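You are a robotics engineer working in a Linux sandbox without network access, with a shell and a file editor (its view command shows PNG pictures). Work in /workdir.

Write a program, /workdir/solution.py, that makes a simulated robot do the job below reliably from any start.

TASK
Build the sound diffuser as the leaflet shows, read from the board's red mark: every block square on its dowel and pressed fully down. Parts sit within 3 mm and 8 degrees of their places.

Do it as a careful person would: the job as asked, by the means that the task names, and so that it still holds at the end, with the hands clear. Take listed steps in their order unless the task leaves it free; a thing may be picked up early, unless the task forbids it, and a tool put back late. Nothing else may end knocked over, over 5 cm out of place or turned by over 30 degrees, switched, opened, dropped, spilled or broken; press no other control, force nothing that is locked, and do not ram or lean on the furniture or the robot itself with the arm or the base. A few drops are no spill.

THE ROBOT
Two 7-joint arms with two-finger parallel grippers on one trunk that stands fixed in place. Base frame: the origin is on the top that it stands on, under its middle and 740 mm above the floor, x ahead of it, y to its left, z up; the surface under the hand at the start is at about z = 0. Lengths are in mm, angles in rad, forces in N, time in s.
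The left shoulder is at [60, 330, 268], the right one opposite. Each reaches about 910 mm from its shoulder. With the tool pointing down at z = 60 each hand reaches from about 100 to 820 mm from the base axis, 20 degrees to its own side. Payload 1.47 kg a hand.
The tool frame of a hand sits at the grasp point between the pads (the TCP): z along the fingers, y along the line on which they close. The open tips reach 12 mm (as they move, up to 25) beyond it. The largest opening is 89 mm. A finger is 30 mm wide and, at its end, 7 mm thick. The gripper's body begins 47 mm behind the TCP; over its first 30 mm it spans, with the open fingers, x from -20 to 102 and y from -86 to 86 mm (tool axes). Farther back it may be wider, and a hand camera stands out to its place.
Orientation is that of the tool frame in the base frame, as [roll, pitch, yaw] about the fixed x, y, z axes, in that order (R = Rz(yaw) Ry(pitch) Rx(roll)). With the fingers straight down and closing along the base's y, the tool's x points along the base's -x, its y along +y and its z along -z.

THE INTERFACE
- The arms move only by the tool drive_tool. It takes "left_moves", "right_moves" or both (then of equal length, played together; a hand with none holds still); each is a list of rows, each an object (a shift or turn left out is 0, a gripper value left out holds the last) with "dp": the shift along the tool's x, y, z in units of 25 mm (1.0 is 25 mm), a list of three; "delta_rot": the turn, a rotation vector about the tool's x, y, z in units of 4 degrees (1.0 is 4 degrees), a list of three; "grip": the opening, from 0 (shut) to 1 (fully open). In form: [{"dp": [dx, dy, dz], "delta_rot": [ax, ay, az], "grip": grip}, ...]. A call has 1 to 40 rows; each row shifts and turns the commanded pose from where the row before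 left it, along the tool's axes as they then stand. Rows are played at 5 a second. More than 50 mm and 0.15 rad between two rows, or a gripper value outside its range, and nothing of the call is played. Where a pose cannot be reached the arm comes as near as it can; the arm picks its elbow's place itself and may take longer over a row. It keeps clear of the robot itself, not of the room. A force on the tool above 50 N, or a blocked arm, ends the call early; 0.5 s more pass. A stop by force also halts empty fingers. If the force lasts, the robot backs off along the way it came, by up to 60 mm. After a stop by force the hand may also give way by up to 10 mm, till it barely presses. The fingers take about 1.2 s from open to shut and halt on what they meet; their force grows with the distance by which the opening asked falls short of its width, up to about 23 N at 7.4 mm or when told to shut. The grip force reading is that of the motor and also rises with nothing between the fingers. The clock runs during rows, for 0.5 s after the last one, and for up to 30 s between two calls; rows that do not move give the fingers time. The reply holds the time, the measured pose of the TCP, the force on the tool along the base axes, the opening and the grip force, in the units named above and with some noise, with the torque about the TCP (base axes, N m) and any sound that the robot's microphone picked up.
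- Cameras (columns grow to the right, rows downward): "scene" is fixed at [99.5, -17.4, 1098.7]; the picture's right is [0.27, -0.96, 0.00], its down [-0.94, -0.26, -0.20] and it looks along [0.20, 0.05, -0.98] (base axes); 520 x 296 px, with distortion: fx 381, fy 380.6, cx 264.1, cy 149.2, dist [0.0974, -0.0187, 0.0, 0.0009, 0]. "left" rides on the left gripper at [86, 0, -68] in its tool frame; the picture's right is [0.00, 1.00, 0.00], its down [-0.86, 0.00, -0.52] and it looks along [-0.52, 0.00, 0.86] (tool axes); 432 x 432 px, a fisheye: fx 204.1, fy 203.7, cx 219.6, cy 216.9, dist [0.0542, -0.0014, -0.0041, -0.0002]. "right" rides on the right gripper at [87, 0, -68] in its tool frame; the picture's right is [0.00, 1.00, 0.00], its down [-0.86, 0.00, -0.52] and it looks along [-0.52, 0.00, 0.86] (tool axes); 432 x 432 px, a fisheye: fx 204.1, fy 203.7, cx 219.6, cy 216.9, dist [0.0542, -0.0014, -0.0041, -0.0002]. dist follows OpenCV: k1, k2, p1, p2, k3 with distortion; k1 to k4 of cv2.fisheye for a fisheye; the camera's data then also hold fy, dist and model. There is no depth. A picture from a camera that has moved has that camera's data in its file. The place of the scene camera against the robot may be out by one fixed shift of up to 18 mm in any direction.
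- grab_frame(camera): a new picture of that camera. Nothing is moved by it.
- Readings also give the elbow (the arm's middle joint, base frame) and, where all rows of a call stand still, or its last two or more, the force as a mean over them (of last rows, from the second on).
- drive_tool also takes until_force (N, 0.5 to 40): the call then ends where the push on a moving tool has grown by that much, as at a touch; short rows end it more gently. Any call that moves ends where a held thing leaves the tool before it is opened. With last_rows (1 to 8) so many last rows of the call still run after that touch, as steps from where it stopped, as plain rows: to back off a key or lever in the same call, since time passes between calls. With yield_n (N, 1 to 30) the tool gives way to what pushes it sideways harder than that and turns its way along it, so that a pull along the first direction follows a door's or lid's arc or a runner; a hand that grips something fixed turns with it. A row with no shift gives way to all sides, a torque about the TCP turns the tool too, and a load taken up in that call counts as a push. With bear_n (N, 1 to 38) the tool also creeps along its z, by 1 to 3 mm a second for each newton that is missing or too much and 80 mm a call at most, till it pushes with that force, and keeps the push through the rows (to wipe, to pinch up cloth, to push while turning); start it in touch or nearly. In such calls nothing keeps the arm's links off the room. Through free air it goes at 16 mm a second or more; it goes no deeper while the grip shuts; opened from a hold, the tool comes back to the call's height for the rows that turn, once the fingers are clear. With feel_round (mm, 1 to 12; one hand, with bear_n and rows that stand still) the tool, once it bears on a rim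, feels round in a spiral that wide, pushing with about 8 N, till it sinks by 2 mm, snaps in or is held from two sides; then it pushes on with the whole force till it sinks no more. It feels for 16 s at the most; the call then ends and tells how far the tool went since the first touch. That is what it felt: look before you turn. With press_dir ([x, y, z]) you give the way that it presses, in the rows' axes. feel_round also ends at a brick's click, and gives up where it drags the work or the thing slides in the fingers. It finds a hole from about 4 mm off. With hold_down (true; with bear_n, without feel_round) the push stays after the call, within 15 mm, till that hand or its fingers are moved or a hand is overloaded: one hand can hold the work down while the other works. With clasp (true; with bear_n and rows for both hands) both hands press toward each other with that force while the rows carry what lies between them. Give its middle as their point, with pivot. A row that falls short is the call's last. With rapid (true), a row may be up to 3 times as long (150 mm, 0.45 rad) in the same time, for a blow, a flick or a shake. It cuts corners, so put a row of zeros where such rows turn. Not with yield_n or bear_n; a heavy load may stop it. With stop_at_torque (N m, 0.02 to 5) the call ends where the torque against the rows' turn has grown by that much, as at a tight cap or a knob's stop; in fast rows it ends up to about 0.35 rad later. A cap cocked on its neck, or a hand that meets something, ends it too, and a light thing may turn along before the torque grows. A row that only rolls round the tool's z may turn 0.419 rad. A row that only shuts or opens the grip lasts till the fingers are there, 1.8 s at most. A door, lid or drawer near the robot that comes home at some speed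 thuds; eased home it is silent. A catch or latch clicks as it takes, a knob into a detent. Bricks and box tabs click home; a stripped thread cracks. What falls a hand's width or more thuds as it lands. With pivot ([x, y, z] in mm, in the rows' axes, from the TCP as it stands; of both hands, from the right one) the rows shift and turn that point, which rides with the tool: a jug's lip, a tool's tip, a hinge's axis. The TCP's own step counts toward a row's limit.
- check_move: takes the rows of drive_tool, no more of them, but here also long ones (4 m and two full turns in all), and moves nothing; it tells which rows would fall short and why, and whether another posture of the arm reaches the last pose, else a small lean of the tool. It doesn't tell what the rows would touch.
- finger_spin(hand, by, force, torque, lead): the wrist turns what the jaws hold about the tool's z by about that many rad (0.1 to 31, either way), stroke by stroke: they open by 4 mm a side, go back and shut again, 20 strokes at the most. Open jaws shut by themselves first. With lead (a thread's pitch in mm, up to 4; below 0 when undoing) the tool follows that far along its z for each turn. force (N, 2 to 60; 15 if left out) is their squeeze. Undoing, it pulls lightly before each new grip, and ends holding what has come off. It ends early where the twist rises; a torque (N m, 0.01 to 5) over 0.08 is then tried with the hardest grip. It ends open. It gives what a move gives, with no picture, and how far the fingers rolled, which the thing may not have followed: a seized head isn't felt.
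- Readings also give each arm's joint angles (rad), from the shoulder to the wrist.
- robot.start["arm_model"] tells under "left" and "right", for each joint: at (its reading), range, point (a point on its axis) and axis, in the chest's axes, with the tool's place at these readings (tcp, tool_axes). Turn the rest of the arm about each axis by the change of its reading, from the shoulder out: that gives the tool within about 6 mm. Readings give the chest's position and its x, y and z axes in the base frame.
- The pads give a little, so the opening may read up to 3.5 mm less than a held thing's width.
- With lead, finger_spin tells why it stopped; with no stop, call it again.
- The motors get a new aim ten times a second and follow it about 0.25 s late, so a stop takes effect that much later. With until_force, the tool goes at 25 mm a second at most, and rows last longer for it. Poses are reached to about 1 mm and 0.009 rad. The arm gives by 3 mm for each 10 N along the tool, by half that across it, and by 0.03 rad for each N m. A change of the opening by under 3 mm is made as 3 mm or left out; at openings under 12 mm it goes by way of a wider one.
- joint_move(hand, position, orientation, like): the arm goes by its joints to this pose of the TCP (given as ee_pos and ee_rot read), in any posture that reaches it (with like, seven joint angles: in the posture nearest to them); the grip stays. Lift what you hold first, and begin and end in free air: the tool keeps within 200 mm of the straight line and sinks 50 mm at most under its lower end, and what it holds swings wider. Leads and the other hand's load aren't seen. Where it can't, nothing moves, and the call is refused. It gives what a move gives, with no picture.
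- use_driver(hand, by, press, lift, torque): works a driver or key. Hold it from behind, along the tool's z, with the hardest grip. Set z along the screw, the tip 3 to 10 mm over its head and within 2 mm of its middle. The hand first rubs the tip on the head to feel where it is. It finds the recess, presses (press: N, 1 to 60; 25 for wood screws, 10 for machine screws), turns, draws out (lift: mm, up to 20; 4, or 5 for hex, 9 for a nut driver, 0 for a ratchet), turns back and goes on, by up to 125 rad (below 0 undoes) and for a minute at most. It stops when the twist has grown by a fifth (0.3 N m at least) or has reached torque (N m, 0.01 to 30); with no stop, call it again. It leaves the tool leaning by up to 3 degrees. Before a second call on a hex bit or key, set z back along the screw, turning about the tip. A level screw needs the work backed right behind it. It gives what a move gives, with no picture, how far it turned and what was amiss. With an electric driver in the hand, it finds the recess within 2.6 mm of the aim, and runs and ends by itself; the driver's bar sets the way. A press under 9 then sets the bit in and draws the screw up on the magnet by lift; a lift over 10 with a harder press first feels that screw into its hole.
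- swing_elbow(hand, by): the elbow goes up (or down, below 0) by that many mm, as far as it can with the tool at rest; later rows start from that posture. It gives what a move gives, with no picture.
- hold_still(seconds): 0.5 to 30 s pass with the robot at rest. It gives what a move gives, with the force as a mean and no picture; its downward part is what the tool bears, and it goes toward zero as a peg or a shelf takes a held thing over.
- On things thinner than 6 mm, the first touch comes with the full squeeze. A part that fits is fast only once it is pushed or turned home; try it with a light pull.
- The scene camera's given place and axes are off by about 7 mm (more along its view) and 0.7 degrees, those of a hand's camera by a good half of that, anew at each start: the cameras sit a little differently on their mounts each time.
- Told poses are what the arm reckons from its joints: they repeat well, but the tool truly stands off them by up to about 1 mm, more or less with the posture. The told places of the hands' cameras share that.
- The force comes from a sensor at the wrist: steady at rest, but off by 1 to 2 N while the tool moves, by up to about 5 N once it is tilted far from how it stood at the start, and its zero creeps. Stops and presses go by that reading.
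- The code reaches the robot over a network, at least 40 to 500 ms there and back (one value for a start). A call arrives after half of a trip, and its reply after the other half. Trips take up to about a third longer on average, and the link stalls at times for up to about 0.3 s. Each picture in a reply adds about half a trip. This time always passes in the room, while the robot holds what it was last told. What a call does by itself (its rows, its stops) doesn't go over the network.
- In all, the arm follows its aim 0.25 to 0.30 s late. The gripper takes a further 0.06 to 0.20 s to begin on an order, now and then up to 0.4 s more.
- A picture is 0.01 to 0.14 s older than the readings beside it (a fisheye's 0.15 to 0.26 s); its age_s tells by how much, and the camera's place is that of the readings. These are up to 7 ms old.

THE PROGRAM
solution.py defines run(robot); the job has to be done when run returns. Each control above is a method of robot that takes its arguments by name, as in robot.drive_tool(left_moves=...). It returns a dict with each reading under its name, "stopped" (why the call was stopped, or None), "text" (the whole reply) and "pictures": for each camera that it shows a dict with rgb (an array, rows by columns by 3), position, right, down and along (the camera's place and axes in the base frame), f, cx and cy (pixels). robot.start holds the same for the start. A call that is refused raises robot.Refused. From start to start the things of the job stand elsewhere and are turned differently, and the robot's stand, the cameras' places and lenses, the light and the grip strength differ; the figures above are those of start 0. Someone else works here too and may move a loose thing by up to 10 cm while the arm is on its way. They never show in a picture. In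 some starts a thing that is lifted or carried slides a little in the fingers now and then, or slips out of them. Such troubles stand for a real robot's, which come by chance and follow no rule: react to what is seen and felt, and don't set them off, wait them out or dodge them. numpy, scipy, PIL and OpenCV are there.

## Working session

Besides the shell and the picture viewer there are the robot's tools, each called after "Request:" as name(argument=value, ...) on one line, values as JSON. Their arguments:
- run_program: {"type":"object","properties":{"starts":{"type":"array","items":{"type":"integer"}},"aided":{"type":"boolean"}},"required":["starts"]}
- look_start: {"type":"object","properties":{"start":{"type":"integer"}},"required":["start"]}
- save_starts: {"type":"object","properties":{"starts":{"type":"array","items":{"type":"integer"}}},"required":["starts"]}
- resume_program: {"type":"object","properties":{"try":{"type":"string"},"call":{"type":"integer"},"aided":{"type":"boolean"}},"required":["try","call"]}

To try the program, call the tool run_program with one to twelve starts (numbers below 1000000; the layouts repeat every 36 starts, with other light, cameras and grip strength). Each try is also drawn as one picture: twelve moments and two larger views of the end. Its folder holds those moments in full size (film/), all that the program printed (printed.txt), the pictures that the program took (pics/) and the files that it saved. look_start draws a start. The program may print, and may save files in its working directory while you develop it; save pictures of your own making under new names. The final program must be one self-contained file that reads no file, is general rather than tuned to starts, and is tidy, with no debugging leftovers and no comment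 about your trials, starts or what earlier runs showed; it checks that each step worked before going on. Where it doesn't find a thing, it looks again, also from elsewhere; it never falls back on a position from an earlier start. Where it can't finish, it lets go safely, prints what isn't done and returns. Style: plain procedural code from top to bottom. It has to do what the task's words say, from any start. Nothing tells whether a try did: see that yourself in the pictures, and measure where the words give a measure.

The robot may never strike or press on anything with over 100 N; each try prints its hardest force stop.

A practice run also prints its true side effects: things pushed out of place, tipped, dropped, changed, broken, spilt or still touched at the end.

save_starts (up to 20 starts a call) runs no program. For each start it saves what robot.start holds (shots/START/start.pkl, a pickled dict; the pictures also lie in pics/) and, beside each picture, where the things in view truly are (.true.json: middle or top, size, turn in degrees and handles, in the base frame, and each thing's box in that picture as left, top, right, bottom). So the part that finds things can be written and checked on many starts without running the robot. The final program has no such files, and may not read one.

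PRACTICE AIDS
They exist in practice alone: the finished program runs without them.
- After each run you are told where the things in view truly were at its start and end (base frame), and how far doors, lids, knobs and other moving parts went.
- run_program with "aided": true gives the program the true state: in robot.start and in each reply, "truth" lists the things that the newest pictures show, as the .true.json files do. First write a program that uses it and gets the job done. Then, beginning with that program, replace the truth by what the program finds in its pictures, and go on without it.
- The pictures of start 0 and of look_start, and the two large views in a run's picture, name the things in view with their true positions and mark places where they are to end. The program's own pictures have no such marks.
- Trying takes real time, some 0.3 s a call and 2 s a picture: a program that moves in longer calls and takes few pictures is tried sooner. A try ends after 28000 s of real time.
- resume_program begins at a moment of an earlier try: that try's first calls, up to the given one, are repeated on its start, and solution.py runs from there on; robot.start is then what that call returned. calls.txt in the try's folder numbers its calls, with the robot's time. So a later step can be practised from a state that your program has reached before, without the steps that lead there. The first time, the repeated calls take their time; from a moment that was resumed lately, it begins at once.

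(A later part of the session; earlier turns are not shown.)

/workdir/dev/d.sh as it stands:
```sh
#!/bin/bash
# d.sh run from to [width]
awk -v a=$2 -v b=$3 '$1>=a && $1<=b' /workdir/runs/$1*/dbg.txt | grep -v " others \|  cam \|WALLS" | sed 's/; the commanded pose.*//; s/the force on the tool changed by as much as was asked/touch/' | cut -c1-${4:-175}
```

Request:
run_program(starts=[36,37,38,39,40,41,47,48,55,57,59,63], aided=true)

```text
start 36: the program ran to its end; ended at 1349 s after 760 calls; force stops 0; side effects: none; picture: runs/018_start36/film.png
truly, at the start (base frame, mm): dowel board middle [331.0, 82.0, 16.0], turned -84.0 degrees; beige block middle [439.0, 353.0, 15.0], turned 44.0 degrees; beige block middle [494.0, 15.0, 15.0], turned 16.0 degrees; beige block middle [169.0, 303.0, 15.0], turned -36.0 degrees; beige block middle [288.0, -99.0, 15.0], turned -153.0 degrees; beige block middle [167.0, -156.0, 15.0], turned 56.0 degrees; teal block middle [89.0, 97.0, 28.0], turned 2.0 degrees; teal block middle [345.0, -238.0, 28.0], turned -167.0 degrees; teal block middle [299.0, 453.0, 28.0], turned 77.0 degrees; teal block middle [316.0, 380.0, 28.0], turned 79.0 degrees; teal block middle [469.0, 250.0, 28.0], turned -61.0 degrees; brown block middle [508.0, -273.0, 40.0], turned -7.0 degrees; brown block middle [389.0, -91.0, 40.0], turned 141.0 degrees; brown block middle [358.0, 254.0, 40.0], turned 16.0 degrees; brown block middle [429.0, -276.0, 40.0], turned 54.0 degrees; brown block middle [480.0, -124.0, 40.0], turned -123.0 degrees
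truly, at the end (base frame, mm): dowel board middle [331.0, 82.0, 16.0], turned -84.0 degrees; beige block middle [283.0, 39.0, 36.0], turned -84.0 degrees; beige block middle [363.0, 9.0, 36.0], turned 96.0 degrees; beige block middle [355.0, 84.0, 36.0], turned -84.0 degrees; teal block middle [325.0, 5.0, 49.0], turned -84.0 degrees; teal block middle [347.0, 160.0, 49.0], turned -84.0 degrees; teal block middle [397.0, 50.0, 49.0], turned 6.0 degrees; teal block middle [317.0, 80.0, 49.0], turned 6.0 degrees; teal block middle [276.0, 114.0, 49.0], turned -84.0 degrees; brown block middle [287.0, 1.0, 61.0], turned 6.0 degrees; brown block middle [313.0, 118.0, 61.0], turned -174.0 degrees; brown block middle [385.0, 164.0, 61.0], turned 6.0 degrees; brown block middle [359.0, 46.0, 61.0], turned 96.0 degrees; brown block middle [279.0, 77.0, 61.0], turned -174.0 degrees; grey block middle [272.0, 152.0, 74.0], turned 96.0 degrees; grey block middle [321.0, 43.0, 74.0], turned 96.0 degrees
[100] Setback: a beige block isn't where it was
[169] Setback: a brown block isn't where it was
[250] Setback: a brown block isn't where it was
[760] placed 20
clock 1349 real 1065

start 37: the program ran to its end; ended at 1260 s after 639 calls; force stops 0; side effects: none; picture: runs/018_start37/film.png
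truly, at the start (base frame, mm): dowel board middle [356.0, -159.0, 16.0], turned -92.0 degrees; beige block middle [466.0, 113.0, 15.0], turned 40.0 degrees; beige block middle [473.0, -444.0, 15.0], turned 14.0 degrees; beige block middle [372.0, 11.0, 15.0], turned 101.0 degrees; beige block middle [179.0, -178.0, 15.0], turned 150.0 degrees; beige block middle [211.0, -265.0, 15.0], turned 38.0 degrees; teal block middle [338.0, 229.0, 28.0], turned 85.0 degrees; teal block middle [298.0, -325.0, 28.0], turned -95.0 degrees; teal block middle [202.0, -84.0, 28.0], turned 106.0 degrees; teal block middle [287.0, 149.0, 28.0], turned 171.0 degrees; teal block middle [251.0, 5.0, 28.0], turned 89.0 degrees; brown block middle [109.0, -184.0, 40.0], turned -51.0 degrees; brown block middle [466.0, 4.0, 40.0], turned 157.0 degrees; brown block middle [556.0, -414.0, 40.0], turned -22.0 degrees; brown block middle [183.0, -445.0, 40.0], turned -169.0 degrees; brown block middle [250.0, -436.0, 40.0], turned 118.0 degrees
truly, at the end (base frame, mm): dowel board middle [356.0, -159.0, 16.0], turned -92.0 degrees; beige block middle [420.0, -123.0, 36.0], turned -2.0 degrees; beige block middle [303.0, -195.0, 36.0], turned 178.0 degrees; beige block middle [377.0, -236.0, 36.0], turned 88.0 degrees; beige block middle [345.0, -83.0, 36.0], turned 87.0 degrees; beige block middle [380.0, -160.0, 36.0], turned -92.0 degrees; teal block middle [339.0, -235.0, 49.0], turned -2.0 degrees; teal block middle [342.0, -159.0, 49.0], turned -92.0 degrees; teal block middle [306.0, -119.0, 49.0], turned 88.0 degrees; teal block middle [417.0, -199.0, 49.0], turned 88.0 degrees; teal block middle [383.0, -84.0, 49.0], turned 87.0 degrees; brown block middle [301.0, -233.0,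 61.0], turned -93.0 degrees; brown block middle [421.0, -86.0, 61.0], turned 178.0 degrees; brown block middle [344.0, -121.0, 61.0], turned -2.0 degrees; brown block middle [379.0, -198.0, 61.0], turned -92.0 degrees; brown block middle [304.0, -157.0, 61.0], turned 177.0 degrees
[113] Setback: a teal block isn't where it was
[639] placed 20
clock 1260 real 975

start 38: the program ran to its end; ended at 354 s after 184 calls; force stops 0; side effects: df beige3 is still touched; picture: runs/018_start38/film.png
truly, at the start (base frame, mm): dowel board middle [343.0, -140.0, 16.0], turned -90.0 degrees; beige block middle [410.0, -300.0, 15.0], turned 13.0 degrees; beige block middle [484.0, -141.0, 15.0], turned 148.0 degrees; beige block middle [389.0, 253.0, 15.0], turned 101.0 degrees; beige block middle [196.0, -246.0, 15.0], turned 75.0 degrees; beige block middle [162.0, -103.0, 15.0], turned -154.0 degrees; teal block middle [393.0, 136.0, 28.0], turned -132.0 degrees; teal block middle [199.0, -449.0, 28.0], turned 118.0 degrees; teal block middle [194.0, -39.0, 28.0], turned 175.0 degrees; teal block middle [270.0, 54.0, 28.0], turned -116.0 degrees; teal block middle [275.0, 172.0, 28.0], turned 67.0 degrees; brown block middle [364.0, -409.0, 40.0], turned 167.0 degrees; brown block middle [161.0, 232.0, 40.0], turned 162.0 degrees; brown block middle [335.0, -317.0, 40.0], turned 141.0 degrees; brown block middle [119.0, -232.0, 40.0], turned -128.0 degrees; brown block middle [260.0, -425.0, 40.0], turned -5.0 degrees
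truly, at the end (base frame, mm): dowel board middle [343.0, -140.0, 16.0], turned -90.0 degrees; beige block middle [291.0, -178.0, 36.0], turned 0.0 degrees; beige block middle [367.0, -140.0, 36.0], turned 90.0 degrees; beige block middle [405.0, -102.0, 36.0], turned 90.0 degrees; beige block middle [197.0, -247.0, 165.0], turned 75.0 degrees; beige block middle [329.0, -64.0, 36.0], turned 180.0 degrees; teal block middle [393.0, 136.0, 28.0], turned -132.0 degrees; teal block middle [199.0, -449.0, 28.0], turned 118.0 degrees; teal block middle [194.0, -39.0, 28.0], turned 175.0 degrees; teal block middle [270.0, 54.0, 28.0], turned -116.0 degrees; teal block middle [275.0, 172.0, 28.0], turned 67.0 degrees; brown block middle [364.0, -409.0, 40.0], turned 167.0 degrees; brown block middle [161.0, 232.0, 40.0], turned 162.0 degrees; brown block middle [335.0, -317.0, 40.0], turned 141.0 degrees; brown block middle [119.0, -232.0, 40.0], turned -128.0 degrees; brown block middle [260.0, -425.0, 40.0], turned -5.0 degrees
[172] Setback: there is no free way for the beige block
[174] Setback: there is no free way for the beige block
[176] Setback: there is no free way for the beige block
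[178] Setback: there is no free way for the beige block
[180] Setback: there is no free way for the beige block
[182] Setback: there is no free way for the beige block
[184] Setback: there is no free way for the beige block
[184] placed 4
clock 354 real 340

start 39: the program ran to its end; ended at 1128 s after 688 calls; force stops 0; side effects: none; picture: runs/018_start39/film.png
truly, at the start (base frame, mm): dowel board middle [266.0, -14.0, 16.0], turned 0.0 degrees; beige block middle [569.0, 249.0, 15.0], turned 76.0 degrees; beige block middle [492.0, -163.0, 15.0], turned -156.0 degrees; beige block middle [446.0, 186.0, 15.0], turned -91.0 degrees; beige block middle [435.0, -240.0, 15.0], turned 94.0 degrees; beige block middle [247.0, -174.0, 15.0], turned -161.0 degrees; teal block middle [80.0, 236.0, 28.0], turned -89.0 degrees; teal block middle [382.0, -162.0, 28.0], turned 155.0 degrees; teal block middle [147.0, 144.0, 28.0], turned -40.0 degrees; teal block middle [302.0, 295.0, 28.0], turned 169.0 degrees; teal block middle [295.0, 167.0, 28.0], turned 114.0 degrees; brown block middle [608.0, -333.0, 40.0], turned 144.0 degrees; brown block middle [393.0, 301.0, 40.0], turned -90.0 degrees; brown block middle [473.0, -329.0, 40.0], turned 83.0 degrees; brown block middle [288.0, -425.0, 40.0], turned -60.0 degrees; brown block middle [253.0, -266.0, 40.0], turned -169.0 degrees
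truly, at the end (base frame, mm): dowel board middle [266.0, -14.0, 16.0], turned 0.0 degrees; beige block middle [342.0, 10.0, 36.0], turned 0.0 degrees; beige block middle [228.0, 48.0, 36.0], turned -90.0 degrees; beige block middle [190.0, -28.0, 36.0], turned -180.0 degrees; beige block middle [305.0, -66.0, 36.0], turned 90.0 degrees; beige block middle [266.0, 10.0, 36.0], turned 180.0 degrees; teal block middle [342.0, -28.0, 49.0], turned 0.0 degrees; teal block middle [229.0, -66.0, 49.0], turned -180.0 degrees; teal block middle [304.0, 48.0, 49.0], turned 0.0 degrees; teal block middle [266.0, -28.0, 49.0], turned 90.0 degrees; teal block middle [190.0, 10.0, 49.0], turned 90.0 degrees; brown block middle [304.0, 10.0, 61.0], turned -180.0 degrees; brown block middle [190.0, 48.0, 61.0], turned -180.0 degrees; brown block middle [267.0, -66.0, 61.0], turned 180.0 degrees; brown block middle [343.0, -66.0, 61.0], turned 0.0 degrees; brown block middle [228.0, -28.0, 61.0], turned -180.0 degrees
[297] Setback: a brown block isn't where it was
[338] Setback: a brown block isn't where it was
[688] placed 20
clock 1128 real 951

start 40: the program ran to its end; ended at 1080 s after 573 calls; force stops 0; side effects: none; picture: runs/018_start40/film.png
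truly, at the start (base frame, mm): dowel board middle [362.0, 103.0, 16.0], turned -90.0 degrees; beige block middle [470.0, 416.0, 15.0], turned 88.0 degrees; beige block middle [350.0, -117.0, 15.0], turned 89.0 degrees; beige block middle [219.0, 283.0, 15.0], turned -103.0 degrees; beige block middle [404.0, -51.0, 15.0], turned -171.0 degrees; beige block middle [333.0, -308.0, 15.0], turned 59.0 degrees; teal block middle [422.0, 266.0, 28.0], turned 43.0 degrees; teal block middle [214.0, -26.0, 28.0], turned 130.0 degrees; teal block middle [553.0, 397.0, 28.0], turned 132.0 degrees; teal block middle [210.0, 436.0, 28.0], turned -36.0 degrees; teal block middle [150.0, 376.0, 28.0], turned 128.0 degrees; brown block middle [162.0, 172.0, 40.0], turned -29.0 degrees; brown block middle [326.0, 396.0, 40.0], turned -58.0 degrees; brown block middle [213.0, 79.0, 40.0], turned 29.0 degrees; brown block middle [110.0, -89.0, 40.0], turned 149.0 degrees; brown block middle [286.0, -92.0, 40.0], turned -164.0 degrees
truly, at the end (base frame, mm): dowel board middle [362.0, 102.0, 16.0], turned -90.0 degrees; beige block middle [386.0, 27.0, 36.0], turned -90.0 degrees; beige block middle [310.0, 64.0, 36.0], turned -89.0 degrees; beige block middle [386.0, 103.0, 36.0], turned -180.0 degrees; beige block middle [347.0, 178.0, 36.0], turned 91.0 degrees; teal block middle [385.0, 179.0, 49.0], turned 1.0 degrees; teal block middle [310.0, 140.0, 49.0], turned -180.0 degrees; teal block middle [348.0, 102.0, 49.0], turned 90.0 degrees; teal block middle [424.0, 65.0, 49.0], turned -90.0 degrees; teal block middle [348.0, 26.0, 49.0], turned 90.0 degrees; brown block middle [310.0, 26.0, 61.0], turned -90.0 degrees; brown block middle [386.0, 65.0, 61.0], turned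 -90.0 degrees; brown block middle [423.0, 179.0, 61.0], turned 90.0 degrees; brown block middle [310.0, 102.0, 61.0], turned -180.0 degrees; brown block middle [348.0, 140.0, 61.0], turned -179.0 degrees; grey block middle [386.0, 141.0, 74.0], turned 180.0 degrees
[573] placed 20
clock 1080 real 888

start 41: the program ran to its end; ended at 337 s after 206 calls; force stops 0; side effects: none; picture: runs/018_start41/film.png
truly, at the start (base frame, mm): dowel board middle [343.0, -340.0, 16.0], turned -90.0 degrees; beige block middle [123.0, -255.0, 15.0], turned -168.0 degrees; beige block middle [390.0, -763.0, 15.0], turned -127.0 degrees; beige block middle [434.0, 2.0, 15.0], turned -127.0 degrees; beige block middle [432.0, -546.0, 15.0], turned 158.0 degrees; beige block middle [280.0, -638.0, 15.0], turned 2.0 degrees; teal block middle [355.0, -119.0, 28.0], turned -118.0 degrees; teal block middle [178.0, -524.0, 28.0], turned 62.0 degrees; teal block middle [158.0, -435.0, 28.0], turned -141.0 degrees; teal block middle [259.0, -142.0, 28.0], turned 170.0 degrees; teal block middle [487.0, -461.0, 28.0], turned 139.0 degrees; brown block middle [50.0, -616.0, 40.0], turned 162.0 degrees; brown block middle [153.0, -92.0, 40.0], turned 31.0 degrees; brown block middle [93.0, -537.0, 40.0], turned -146.0 degrees; brown block middle [315.0, -526.0, 40.0], turned 91.0 degrees; brown block middle [280.0, -766.0, 40.0], turned 39.0 degrees
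truly, at the end (base frame, mm): dowel board middle [342.0, -340.0, 16.0], turned -90.0 degrees; beige block middle [123.0, -255.0, 15.0], turned -168.0 degrees; beige block middle [366.0, -340.0, 36.0], turned -90.0 degrees; beige block middle [404.0, -302.0, 36.0], turned 180.0 degrees; beige block middle [328.0, -264.0, 36.0], turned 180.0 degrees; beige block middle [290.0, -378.0, 36.0], turned 90.0 degrees; teal block middle [355.0, -119.0, 28.0], turned -118.0 degrees; teal block middle [178.0, -524.0, 28.0], turned 62.0 degrees; teal block middle [158.0, -435.0, 28.0], turned -141.0 degrees; teal block middle [259.0, -142.0, 28.0], turned 170.0 degrees; teal block middle [487.0, -461.0, 28.0], turned 139.0 degrees; brown block middle [50.0, -616.0, 40.0], turned 162.0 degrees; brown block middle [153.0, -92.0, 40.0], turned 31.0 degrees; brown block middle [93.0, -537.0, 40.0], turned -146.0 degrees; brown block middle [315.0, -526.0, 40.0], turned 91.0 degrees; brown block middle [280.0, -766.0, 40.0], turned 39.0 degrees
[165] note: not taken beige False
[168] note: not taken beige False
[171] note: not taken beige False
[175] note: not taken beige False
[179] note: not taken beige False
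[182] note: not taken beige False
[186] note: not taken beige False
[190] note: not taken beige False
[193] note: not taken beige False
[197] note: not taken beige False
[201] note: not taken beige False
[204] note: not taken beige False
[206] placed 4
clock 337 real 311

start 47: the program ran to its end; ended at 1184 s after 598 calls; force stops 0; side effects: none; picture: runs/018_start47/film.png
truly, at the start (base frame, mm): dowel board middle [324.0, 54.0, 16.0], turned -90.0 degrees; beige block middle [425.0, 260.0, 15.0], turned 32.0 degrees; beige block middle [467.0, -265.0, 15.0], turned 129.0 degrees; beige block middle [332.0, 262.0, 15.0], turned -14.0 degrees; beige block middle [216.0, -213.0, 15.0], turned 80.0 degrees; beige block middle [407.0, -133.0, 15.0], turned -126.0 degrees; teal block middle [258.0, -382.0, 28.0], turned 102.0 degrees; teal block middle [263.0, 238.0, 28.0], turned 117.0 degrees; teal block middle [350.0, 325.0, 28.0], turned -126.0 degrees; teal block middle [213.0, 435.0, 28.0], turned 68.0 degrees; brown block middle [203.0, -105.0, 40.0], turned 169.0 degrees; brown block middle [51.0, 206.0, 40.0], turned -173.0 degrees; brown block middle [140.0, -47.0, 40.0], turned 131.0 degrees; brown block middle [378.0, -322.0, 40.0], turned 138.0 degrees; brown block middle [279.0, -129.0, 40.0], turned -11.0 degrees; grey block middle [171.0, 118.0, 53.0], turned 3.0 degrees
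truly, at the end (base frame, mm): dowel board middle [324.0, 55.0, 16.0], turned -90.0 degrees; beige block middle [310.0, 130.0, 36.0], turned 0.0 degrees; beige block middle [348.0, 55.0, 36.0], turned -180.0 degrees; beige block middle [349.0, -21.0, 36.0], turned -90.0 degrees; beige block middle [386.0, 93.0, 36.0], turned 90.0 degrees; beige block middle [272.0, 16.0, 36.0], turned -89.0 degrees; teal block middle [311.0, -22.0, 49.0], turned 90.0 degrees; teal block middle [310.0, 54.0, 49.0], turned 90.0 degrees; teal block middle [348.0, 131.0, 49.0], turned 90.0 degrees; teal block middle [272.0, 92.0, 49.0], turned -180.0 degrees; teal block middle [386.0, 17.0, 49.0], turned 1.0 degrees; brown block middle [310.0, 92.0, 61.0], turned -180.0 degrees; brown block middle [273.0, -22.0, 61.0], turned -180.0 degrees; brown block middle [272.0, 54.0, 61.0], turned -180.0 degrees; brown block middle [348.0, 17.0, 61.0], turned -179.0 degrees; brown block middle [386.0, 131.0, 61.0], turned 0.0 degrees
[598] placed 20
clock 1184 real 907

start 48: the program ran to its end; ended at 607 s after 374 calls; force stops 0; side effects: df beige0 is still touched; picture: runs/018_start48/film.png
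truly, at the start (base frame, mm): dowel board middle [391.0, 65.0, 16.0], turned -176.0 degrees; beige block middle [229.0, 250.0, 15.0], turned 27.0 degrees; beige block middle [335.0, -230.0, 15.0], turned 73.0 degrees; beige block middle [311.0, 430.0, 15.0], turned -131.0 degrees; beige block middle [523.0, -210.0, 15.0], turned 35.0 degrees; beige block middle [334.0, -297.0, 15.0], turned 18.0 degrees; teal block middle [196.0, 421.0, 28.0], turned -23.0 degrees; teal block middle [267.0, -214.0, 28.0], turned -159.0 degrees; teal block middle [78.0, 213.0, 28.0], turned 24.0 degrees; teal block middle [203.0, 123.0, 28.0], turned 88.0 degrees; teal block middle [126.0, -10.0, 28.0], turned 170.0 degrees; brown block middle [292.0, -126.0, 40.0], turned 12.0 degrees; brown block middle [483.0, 308.0, 40.0], turned -62.0 degrees; brown block middle [195.0, -150.0, 40.0], turned -57.0 degrees; brown block middle [228.0, -288.0, 40.0], turned 169.0 degrees; brown block middle [235.0, 44.0, 40.0], turned 2.0 degrees
truly, at the end (base frame, mm): dowel board middle [391.0, 65.0, 16.0], turned -176.0 degrees; beige block middle [229.0, 250.0, 164.0], turned 26.0 degrees; beige block middle [393.0, 41.0, 36.0], turned 5.0 degrees; beige block middle [466.0, 84.0, 36.0], turned -176.0 degrees; beige block middle [349.0, 114.0, 36.0], turned 94.0 degrees; beige block middle [433.0, 6.0, 36.0], turned 95.0 degrees; teal block middle [196.0, 421.0, 28.0], turned -23.0 degrees; teal block middle [267.0, -214.0, 28.0], turned -159.0 degrees; teal block middle [78.0, 213.0, 28.0], turned 24.0 degrees; teal block middle [203.0, 123.0, 28.0], turned 88.0 degrees; teal block middle [126.0, -10.0, 28.0], turned 170.0 degrees; brown block middle [292.0, -126.0, 40.0], turned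 12.0 degrees; brown block middle [483.0, 308.0, 40.0], turned -62.0 degrees; brown block middle [195.0, -150.0, 40.0], turned -57.0 degrees; brown block middle [228.0, -288.0, 40.0], turned 169.0 degrees; brown block middle [235.0, 44.0, 40.0], turned 2.0 degrees
[104] Setback: a beige block isn't where it was
[193] Setback: a beige block isn't where it was
[235] Setback: a beige block isn't where it was
[362] Setback: there is no free way for the beige block
[364] Setback: there is no free way for the beige block
[366] Setback: there is no free way for the beige block
[368] Setback: there is no free way for the beige block
[370] Setback: there is no free way for the beige block
[372] Setback: there is no free way for the beige block
[374] Setback: there is no free way for the beige block
[374] placed 4
clock 606 real 525

start 55: the program ran to its end; ended at 1679 s after 974 calls; force stops 0; side effects: none; picture: runs/018_start55/film.png
truly, at the start (base frame, mm): dowel board middle [274.0, 114.0, 16.0], turned 167.0 degrees; beige block middle [515.0, 362.0, 15.0], turned -176.0 degrees; beige block middle [449.0, 36.0, 15.0], turned -79.0 degrees; beige block middle [493.0, 490.0, 15.0], turned 62.0 degrees; beige block middle [444.0, -79.0, 15.0], turned 93.0 degrees; beige block middle [285.0, -273.0, 15.0], turned 100.0 degrees; teal block middle [164.0, 380.0, 28.0], turned 9.0 degrees; teal block middle [456.0, -256.0, 28.0], turned -30.0 degrees; teal block middle [225.0, 432.0, 28.0], turned 12.0 degrees; teal block middle [302.0, 467.0, 28.0], turned 22.0 degrees; teal block middle [444.0, 376.0, 28.0], turned 27.0 degrees; brown block middle [544.0, -160.0, 40.0], turned -128.0 degrees; brown block middle [394.0, 479.0, 40.0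], turned -157.0 degrees; brown block middle [175.0, -54.0, 40.0], turned -82.0 degrees; brown block middle [214.0, -163.0, 40.0], turned -137.0 degrees; brown block middle [478.0, -194.0, 40.0], turned 80.0 degrees
truly, at the end (base frame, mm): dowel board middle [273.0, 115.0, 16.0], turned 167.0 degrees; beige block middle [194.0, 109.0, 36.0], turned 77.0 degrees; beige block middle [296.0, 45.0, 36.0], turned -103.0 degrees; beige block middle [351.0, 110.0, 36.0], turned -13.0 degrees; beige block middle [249.0, 174.0, 36.0], turned 77.0 degrees; teal block middle [203.0, 146.0, 49.0], turned -13.0 degrees; teal block middle [277.0, 128.0, 49.0], turned 77.0 degrees; teal block middle [222.0, 63.0, 49.0], turned -13.0 degrees; teal block middle [322.0, 156.0, 49.0], turned -14.0 degrees; teal block middle [342.0, 74.0, 49.0], turned -13.0 degrees; brown block middle [314.0, 119.0, 61.0], turned -104.0 degrees; brown block middle [231.0, 100.0, 61.0], turned 77.0 degrees; brown block middle [285.0, 165.0, 61.0], turned -13.0 degrees; brown block middle [212.0, 183.0, 61.0], turned -103.0 degrees; brown block middle [333.0, 37.0, 61.0], turned 76.0 degrees; grey block middle [240.0, 137.0, 74.0], turned 77.0 degrees
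[62] Setback: a beige block isn't where it was
[139] Setback: the left hand stopped on its way up
[444] Setback: the left hand stopped on its way up
[540] Setback: a grey block isn't where it was
[776] Setback: the left hand stopped on its way up
[851] Setback: the left hand stopped on its way up
[965] Setback: the right arm stopped on its way: stopped (right hand): the arm was blocked; the commanded pose is now the measured
[974] placed 19
clock 1679 real 1307

start 57: the program ran to its end; ended at 1224 s after 614 calls; force stops 0; side effects: none; picture: runs/018_start57/film.png
truly, at the start (base frame, mm): dowel board middle [218.0, -145.0, 16.0], turned 0.0 degrees; beige block middle [241.0, 62.0, 15.0], turned -37.0 degrees; beige block middle [459.0, -271.0, 15.0], turned -98.0 degrees; beige block middle [145.0, 260.0, 15.0], turned -78.0 degrees; beige block middle [322.0, -569.0, 15.0], turned -46.0 degrees; beige block middle [258.0, -352.0, 15.0], turned -66.0 degrees; teal block middle [427.0, 86.0, 28.0], turned 95.0 degrees; teal block middle [181.0, -309.0, 28.0], turned 162.0 degrees; teal block middle [333.0, 123.0, 28.0], turned 50.0 degrees; teal block middle [462.0, 172.0, 28.0], turned -81.0 degrees; teal block middle [580.0, 168.0, 28.0], turned -168.0 degrees; brown block middle [534.0, -371.0, 40.0], turned -127.0 degrees; brown block middle [85.0, 63.0, 40.0], turned -112.0 degrees; brown block middle [87.0, -481.0, 40.0], turned 132.0 degrees; brown block middle [399.0, -184.0, 40.0], turned -17.0 degrees; brown block middle [447.0, -424.0, 40.0], turned 144.0 degrees
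truly, at the end (base frame, mm): dowel board middle [218.0, -144.0, 16.0], turned 0.0 degrees; beige block middle [180.0, -83.0, 36.0], turned -90.0 degrees; beige block middle [218.0, -120.0, 36.0], turned -90.0 degrees; beige block middle [294.0, -120.0, 36.0], turned -90.0 degrees; beige block middle [142.0, -159.0, 36.0], turned 90.0 degrees; beige block middle [256.0, -196.0, 36.0], turned -90.0 degrees; teal block middle [256.0, -82.0, 49.0], turned 90.0 degrees; teal block middle [180.0, -197.0, 49.0], turned -180.0 degrees; teal block middle [218.0, -158.0, 49.0], turned 0.0 degrees; teal block middle [294.0, -158.0, 49.0], turned -90.0 degrees; teal block middle [142.0, -121.0, 49.0], turned 90.0 degrees; brown block middle [218.0, -196.0, 61.0], turned 1.0 degrees; brown block middle [256.0, -120.0, 61.0], turned 180.0 degrees; brown block middle [294.0, -196.0, 61.0], turned -180.0 degrees; brown block middle [142.0, -83.0, 61.0], turned 0.0 degrees; brown block middle [180.0, -159.0, 61.0], turned -89.0 degrees
[614] placed 20
clock 1224 real 956

start 59: the program ran to its end; ended at 1264 s after 787 calls; force stops 0; side effects: none; picture: runs/018_start59/film.png
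truly, at the start (base frame, mm): dowel board middle [343.0, -40.0, 16.0], turned -90.0 degrees; beige block middle [483.0, 290.0, 15.0], turned 150.0 degrees; beige block middle [181.0, -209.0, 15.0], turned 147.0 degrees; beige block middle [365.0, 223.0, 15.0], turned 88.0 degrees; beige block middle [239.0, -375.0, 15.0], turned 17.0 degrees; beige block middle [299.0, -218.0, 15.0], turned 47.0 degrees; teal block middle [454.0, 149.0, 28.0], turned 64.0 degrees; teal block middle [162.0, -305.0, 28.0], turned -175.0 degrees; teal block middle [476.0, 73.0, 28.0], turned -175.0 degrees; teal block middle [125.0, 139.0, 28.0], turned 173.0 degrees; teal block middle [180.0, 62.0, 28.0], turned -16.0 degrees; brown block middle [404.0, -233.0, 40.0], turned -113.0 degrees; brown block middle [317.0, 125.0, 40.0], turned 13.0 degrees; brown block middle [194.0, -95.0, 40.0], turned 170.0 degrees; brown block middle [468.0, -238.0, 40.0], turned 8.0 degrees; brown block middle [343.0, -333.0, 40.0], turned -144.0 degrees
truly, at the end (base frame, mm): dowel board middle [343.0, -40.0, 16.0], turned -90.0 degrees; beige block middle [367.0, -116.0, 36.0], turned 180.0 degrees; beige block middle [329.0, 36.0, 36.0], turned 90.0 degrees; beige block middle [291.0, -78.0, 36.0], turned -180.0 degrees; teal block middle [329.0, -40.0, 49.0], turned 90.0 degrees; teal block middle [329.0, -116.0, 49.0], turned -179.0 degrees; teal block middle [367.0, 36.0, 49.0], turned 180.0 degrees; teal block middle [405.0, -78.0, 49.0], turned -90.0 degrees; teal block middle [291.0, -2.0, 49.0], turned 0.0 degrees; brown block middle [291.0, -40.0, 61.0], turned -90.0 degrees; brown block middle [405.0, 36.0, 61.0], turned 0.0 degrees; brown block middle [329.0, -2.0, 61.0], turned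 -180.0 degrees; brown block middle [291.0, -116.0, 61.0], turned 90.0 degrees; brown block middle [367.0, -78.0, 61.0], turned -90.0 degrees; grey block middle [405.0, -40.0, 74.0], turned 0.0 degrees; grey block middle [329.0, -78.0, 74.0], turned 180.0 degrees
[265] Setback: a grey block isn't where it was
[444] Setback: the right hand stopped on its way up
[654] Setback: the left hand stopped on its way up
[718] Setback: there is no free way for the grey block
[787] placed 20
clock 1264 real 1046

start 63: the program ran to its end; ended at 392 s after 186 calls; force stops 0; side effects: none; picture: runs/018_start63/film.png
truly, at the start (base frame, mm): dowel board middle [345.0, -40.0, 16.0], turned -86.0 degrees; beige block middle [487.0, -140.0, 15.0], turned -160.0 degrees; beige block middle [398.0, -441.0, 15.0], turned -148.0 degrees; beige block middle [294.0, 253.0, 15.0], turned 86.0 degrees; beige block middle [392.0, -364.0, 15.0], turned 164.0 degrees; beige block middle [162.0, -329.0, 15.0], turned -44.0 degrees; teal block middle [443.0, 274.0, 28.0], turned -95.0 degrees; teal block middle [182.0, -151.0, 28.0], turned 26.0 degrees; teal block middle [245.0, 368.0, 28.0], turned 19.0 degrees; teal block middle [397.0, 353.0, 28.0], turned 180.0 degrees; teal block middle [214.0, 255.0, 28.0], turned 105.0 degrees; brown block middle [353.0, -250.0, 40.0], turned 171.0 degrees; brown block middle [384.0, 202.0, 40.0], turned -97.0 degrees; brown block middle [477.0, -238.0, 40.0], turned 81.0 degrees; brown block middle [148.0, 2.0, 40.0], turned -60.0 degrees; brown block middle [179.0, -70.0, 40.0], turned -58.0 degrees
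truly, at the end (base frame, mm): dowel board middle [345.0, -40.0, 16.0], turned -86.0 degrees; beige block middle [325.0, 35.0, 36.0], turned -86.0 degrees; beige block middle [369.0, -38.0, 36.0], turned -86.0 degrees; beige block middle [296.0, -82.0, 36.0], turned 4.0 degrees; beige block middle [404.0, 2.0, 36.0], turned -86.0 degrees; beige block middle [162.0, -329.0, 15.0], turned -44.0 degrees; teal block middle [443.0, 274.0, 28.0], turned -95.0 degrees; teal block middle [182.0, -151.0, 28.0], turned 26.0 degrees; teal block middle [245.0, 368.0, 28.0], turned 19.0 degrees; teal block middle [397.0, 353.0, 28.0], turned 180.0 degrees; teal block middle [214.0, 255.0, 28.0], turned 105.0 degrees; brown block middle [353.0, -250.0, 40.0], turned 171.0 degrees; brown block middle [384.0, 202.0, 40.0], turned -97.0 degrees; brown block middle [477.0, -238.0, 40.0], turned 81.0 degrees; brown block middle [148.0, 2.0, 40.0], turned -60.0 degrees; brown block middle [179.0, -70.0, 40.0], turned -58.0 degrees
[150] note: not taken beige False
[152] note: not taken beige False
[154] note: not taken beige False
[156] note: not taken beige False
[158] note: not taken beige False
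[161] note: not taken beige False
[169] note: not taken beige False
[175] note: not taken beige False
[178] note: not taken beige False
[180] note: not taken beige False
[182] note: not taken beige False
[184] note: not taken beige False
[186] placed 4
clock 392 real 358
```

```bash
cd /workdir && cp -r src /tmp/src_bak_b; dev/d.sh 018_start38 160 174 250; echo; dev/d.sh 018_start48 350 362 250 | grep -v refit; echo; dev/d.sh 018_start59 705 722 250 | grep -v refit;
```

```text
160 p34 317s travel right [426.02 -95.19 296.66] [0.96 -0.61 -0.25 2.72 1.41 -0.00 -0.61] dq 0.01 None
161 p34 320s travel right [197.14 -246.69 170.87] [1.39 -0.61 -0.54 2.69 2.79 -1.02 -1.77] dq 0.01 None
162 p34 320s   text: every row is in reach
164 p35 322s refit beige [195.82 -245.93] d [-1.32 0.76] -0.85 cert 0.47 (0.96 54) true [-0.19 -0.03 0.00]
165 p35 327s move right [195.82 -245.93 69.27] err [-0.12 -0.27 0.23] [0.06 0.10 -0.02] F (-0.60 0.20 -0.40) False
167 p36 329s refit beige [195.57 -245.91] d [-0.25 0.02] 0.05 cert 0.28 (0.85 54) true [-0.44 0.02 0.00]
168 p36 332s move right [195.57 -245.91 34.27] err [-0.47 0.71 -0.37] [-0.44 -0.41 -0.07] F (-0.60 0.30 -0.40) False
169 p36 334s closed 37.20 (-0.60 0.50 0.20)
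170 p36 336s move right [195.00 -245.10 40.00] err [0.10 -0.20 0.30] [0.00 -0.00 0.11] F (-0.40 0.40 -0.80) False
171 p36 339s move right [195.10 -245.30 184.14] err [0.00 -0.60 0.46] [0.03 0.11 -0.11] F (-0.40 0.30 -0.70) False
172 p36 339s REFUSED joint_move it found no way there; nothing moved
172 p36 339s PRINT Setback: there is no free way for the beige block
174 p36 341s REFUSED joint_move it found no way there; nothing moved
174 p36 341s PRINT Setback: there is no free way for the beige block

350 p91 576s travel left [551.46 309.61 443.42] [0.10 -0.54 -0.07 2.40 1.40 0.33 0.76] dq 0.01 None
351 p91 579s travel left [226.30 249.33 173.50] [0.96 -0.50 -0.12 2.68 2.82 -0.93 1.51] dq 0.04 None
352 p91 579s   text: every row is in reach
355 p92 585s move left [226.08 249.21 71.86] err [-0.28 0.09 -0.06] [-0.04 0.01 0.09] F (-0.10 0.10 -0.70) False
358 p93 588s move left [226.48 249.46 36.86] err [-0.48 -0.36 -0.46] [0.04 0.11 -0.37] F (0.00 0.00 -0.70) False
359 p93 590s closed 36.90 (0.20 0.00 -0.40)
360 p93 592s move left [225.90 249.00 42.60] err [0.10 0.20 0.50] [0.05 -0.10 -0.00] F (-0.20 0.20 -0.90) False
361 p93 595s move left [226.00 249.20 186.62] err [0.50 -0.50 -0.52] [-0.16 0.05 -0.03] F (-0.10 0.20 -0.80) False
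362 p93 595s REFUSED joint_move it found no way there; nothing moved
362 p93 595s PRINT Setback: there is no free way for the beige block

705 p148 1131s GUESS grey [257.17 241.45 18.74] [0.93 -0.36 -0.00] 0.59
705 p148 1131s FALLEN 5 [256.88 241.09 18.65] [-0.93 0.36 0.00] 0.68 0.01 0.15 None
705 p148 1131s FALLEN 5 [256.88 241.09 18.66] [0.93 -0.36 -0.00] 0.68 0.15 0.01 None
705 p148 1131s PLAN grey [256.88 241.09 18.66] left 20.12 [-13.41 0.00 54.90] cost 9.57 to None [410.00 175.00 52.50]
706 p148 1137s travel left [308.32 221.82 174.83] [0.26 -0.32 0.13 2.49 0.05 1.32 -0.02] dq 0.00 None
707 p148 1137s   text: every row is in reach
710 p149 1143s move left [308.10 221.21 66.96] err [-0.40 1.09 -0.56] [0.12 0.13 -0.01] F (-0.10 -0.40 0.60) False
713 p150 1147s move left [307.46 221.01 31.96] err [0.24 0.39 -0.56] [-0.23 -0.16 0.08] F (0.20 -0.30 0.40) False
714 p150 1148s closed 36.90 (-0.20 -0.60 1.10)
715 p150 1150s move left [307.80 221.00 37.40] err [-0.20 0.20 -0.20] [-0.02 -0.05 -0.00] F (-0.20 -0.80 -0.30) False
716 p150 1152s move left [307.60 221.20 181.76] err [0.40 -0.50 0.34] [0.00 0.00 0.11] F (-0.20 -0.30 -0.20) False
717 p150 1154s travel left [487.20 45.63 451.24] [0.56 -0.47 0.07 2.40 0.57 0.12 -0.14] dq 0.01 None
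718 p150 1154s REFUSED joint_move it found no way there; nothing moved
718 p150 1154s PRINT Setback: there is no free way for the grey block
720 p150 1159s travel left [480.70 47.54 224.77] [0.86 0.17 -0.34 1.85 0.20 1.19 1.13] dq 0.06 None
721 p150 1160s travel left [453.63 129.30 194.92] [1.00 0.49 -0.55 1.57 0.01 1.72 1.76] dq 0.03 None
722 p150 1162s travel left [417.30 164.42 257.72] [1.15 0.81 -0.76 1.29 -0.18 2.26 2.40] dq 0.00 None
```

```bash
cd /workdir && dev/d.sh 018_start41 162 179 270; echo;  dev/d.sh 018_start63 148 170 230 | grep -v "PRINT"
```

```text
162 p34 255s travel left [269.01 545.21 380.00] [-0.80 -0.58 0.00 2.13 0.00 1.59 0.00] dq 0.05 None
164 p34 258s travel right [143.13 -251.38 175.43] [0.47 -0.71 -0.02 2.81 0.13 1.64 0.22] dq 0.01 None
165 p34 258s PRINT note: not taken beige False
165 p34 258s PLAN beige [123.36 -255.48 15.00] right 45.00 [22.09 -0.00 22.77] cost 15.62 to None [245.00 -635.00 15.00]
166 p34 260s travel left [269.01 545.21 380.00] [-0.80 -0.58 0.00 2.13 0.00 1.59 0.00] dq 0.05 None
167 p34 263s travel right [144.99 -250.99 174.93] [1.36 -0.79 -0.91 2.72 -0.16 1.69 -2.46] dq 0.01 None
168 p34 263s PRINT note: not taken beige False
168 p34 263s PLAN beige [123.36 -255.48 15.00] right 35.00 [20.19 0.00 23.49] cost 21.85 to None [185.00 -680.00 15.00]
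169 p34 265s travel left [269.01 545.21 380.00] [-0.80 -0.58 0.00 2.13 0.00 1.59 0.00] dq 0.05 None
170 p34 268s travel right [143.13 -251.38 175.43] [0.47 -0.71 -0.02 2.81 0.13 1.64 0.22] dq 0.01 None
171 p34 268s PRINT note: not taken beige False
171 p34 268s PLAN beige [123.36 -255.48 15.00] right 58.00 [24.10 -0.00 20.58] cost 23.44 to None [515.00 10.00 15.00]
172 p34 270s travel left [269.01 545.21 380.00] [-0.80 -0.58 0.00 2.13 0.00 1.59 0.00] dq 0.05 None
173 p34 272s travel right [94.21 -185.37 220.99] [1.84 -0.75 -1.54 2.67 0.24 1.72 0.19] dq 0.04 None
174 p34 276s travel right [146.96 -250.58 173.08] [2.16 0.89 -1.83 2.57 0.45 2.01 2.58] dq 0.07 None
175 p34 276s PRINT note: not taken beige False
175 p34 276s PLAN beige [123.36 -255.48 15.00] right 45.00 [22.09 -0.00 22.77] cost 26.68 to None [245.00 -635.00 15.00]
176 p34 277s travel left [269.01 545.21 380.00] [-0.80 -0.58 0.00 2.13 0.00 1.59 0.00] dq 0.05 None
177 p34 282s travel right [287.78 -397.99 142.83] [1.74 0.16 -1.90 2.40 -0.04 1.49 -0.52] dq 0.08 None
178 p34 285s travel right [144.99 -250.99 174.93] [1.36 -0.79 -0.91 2.72 -0.16 1.69 -2.46] dq 0.02 None
179 p34 285s PRINT note: not taken beige False
179 p34 285s PLAN beige [123.36 -255.48 15.00] right 35.00 [20.19 0.00 23.49] cost 29.92 to None [185.00 -680.00 15.00]

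149 p32 302s travel right [175.97 -314.18 175.43] [0.50 -0.72 -0.01 2.81 -0.17 1.64 -0.25] dq 0.02 None
150 p32 302s PLAN beige [161.67 -328.43 15.00] right 35.00 [20.19 -0.00 23.49] cost 13.53 to None [170.00 130.00 15.00]
151 p32 307s travel right [175.97 -314.18 175.43] [-0.07 -0.83 0.53 2.82 0.06 1.62 2.55] dq 0.01 None
152 p32 307s PLAN beige [161.67 -328.43 15.00] right 45.00 [-0.00 -22.09 22.77] cost 14.84 to None [380.00 -380.00 15.00]
153 p32 312s travel right [177.26 -344.08 176.49] [-0.51 -0.51 -0.01 2.73 0.18 1.69 0.21] dq 0.02 None
154 p32 312s PLAN beige [161.67 -328.43 15.00] right 45.00 [-0.00 -22.09 22.77] cost 15.64 to None [380.00 -380.00 15.00]
155 p32 317s travel right [177.26 -344.08 174.93] [0.38 -0.79 -0.88 2.74 -0.12 1.66 -2.44] dq 0.01 None
156 p32 317s PLAN beige [161.67 -328.43 15.00] right 45.00 [22.09 0.00 22.77] cost 18.75 to None [170.00 130.00 15.00]
157 p32 322s travel right [177.32 -312.84 176.49] [0.53 -0.50 0.01 2.73 -0.18 1.69 -0.20] dq 0.02 None
158 p32 322s PLAN beige [161.67 -328.43 15.00] right 58.00 [24.10 -0.00 20.58] cost 19.10 to None [275.00 160.00 15.00]
159 p32 328s travel right [213.14 -348.38 160.46] [1.50 0.17 -1.12 2.48 -0.22 1.75 2.29] dq 0.09 None
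160 p32 330s travel right [178.74 -311.42 173.08] [2.41 0.81 -1.86 2.63 0.16 1.74 2.36] dq 0.08 None
161 p32 330s PLAN beige [161.67 -328.43 15.00] left 58.00 [24.10 -0.00 20.58] cost 19.47 to None [170.00 130.00 15.00]
162 p32 334s travel right [246.71 -342.77 136.18] [0.79 0.15 -0.92 2.38 0.10 1.67 1.14] dq 0.04 None
163 p32 337s travel right [269.01 -545.21 380.00] [-0.80 -0.58 0.00 2.13 0.00 1.59 0.00] dq 0.03 None
165 p32 342s travel left [564.40 418.65 663.78] [-0.06 -0.46 -0.10 1.96 0.02 0.33 -0.85] dq 0.01 None
166 p32 344s travel left [586.99 -56.23 252.38] [0.07 0.30 0.57 1.90 0.02 0.39 -1.11] dq 0.00 None
167 p32 346s travel left [389.92 -224.21 145.75] [0.14 0.68 0.91 1.87 0.02 0.43 -1.24] dq 0.01 None
168 p32 348s travel left [178.74 -311.42 173.08] [0.20 1.06 1.25 1.84 0.02 0.46 -1.37] dq 0.01 None
169 p32 348s PLAN beige [161.67 -328.43 15.00] right 58.00 [-0.00 -24.10 20.58] cost 20.72 to None [275.00 160.00 15.00]
170 p32 352s travel left [469.48 -11.70 295.05] [-0.34 0.29 1.06 1.69 0.01 1.26 -0.56] dq 0.04 None
```

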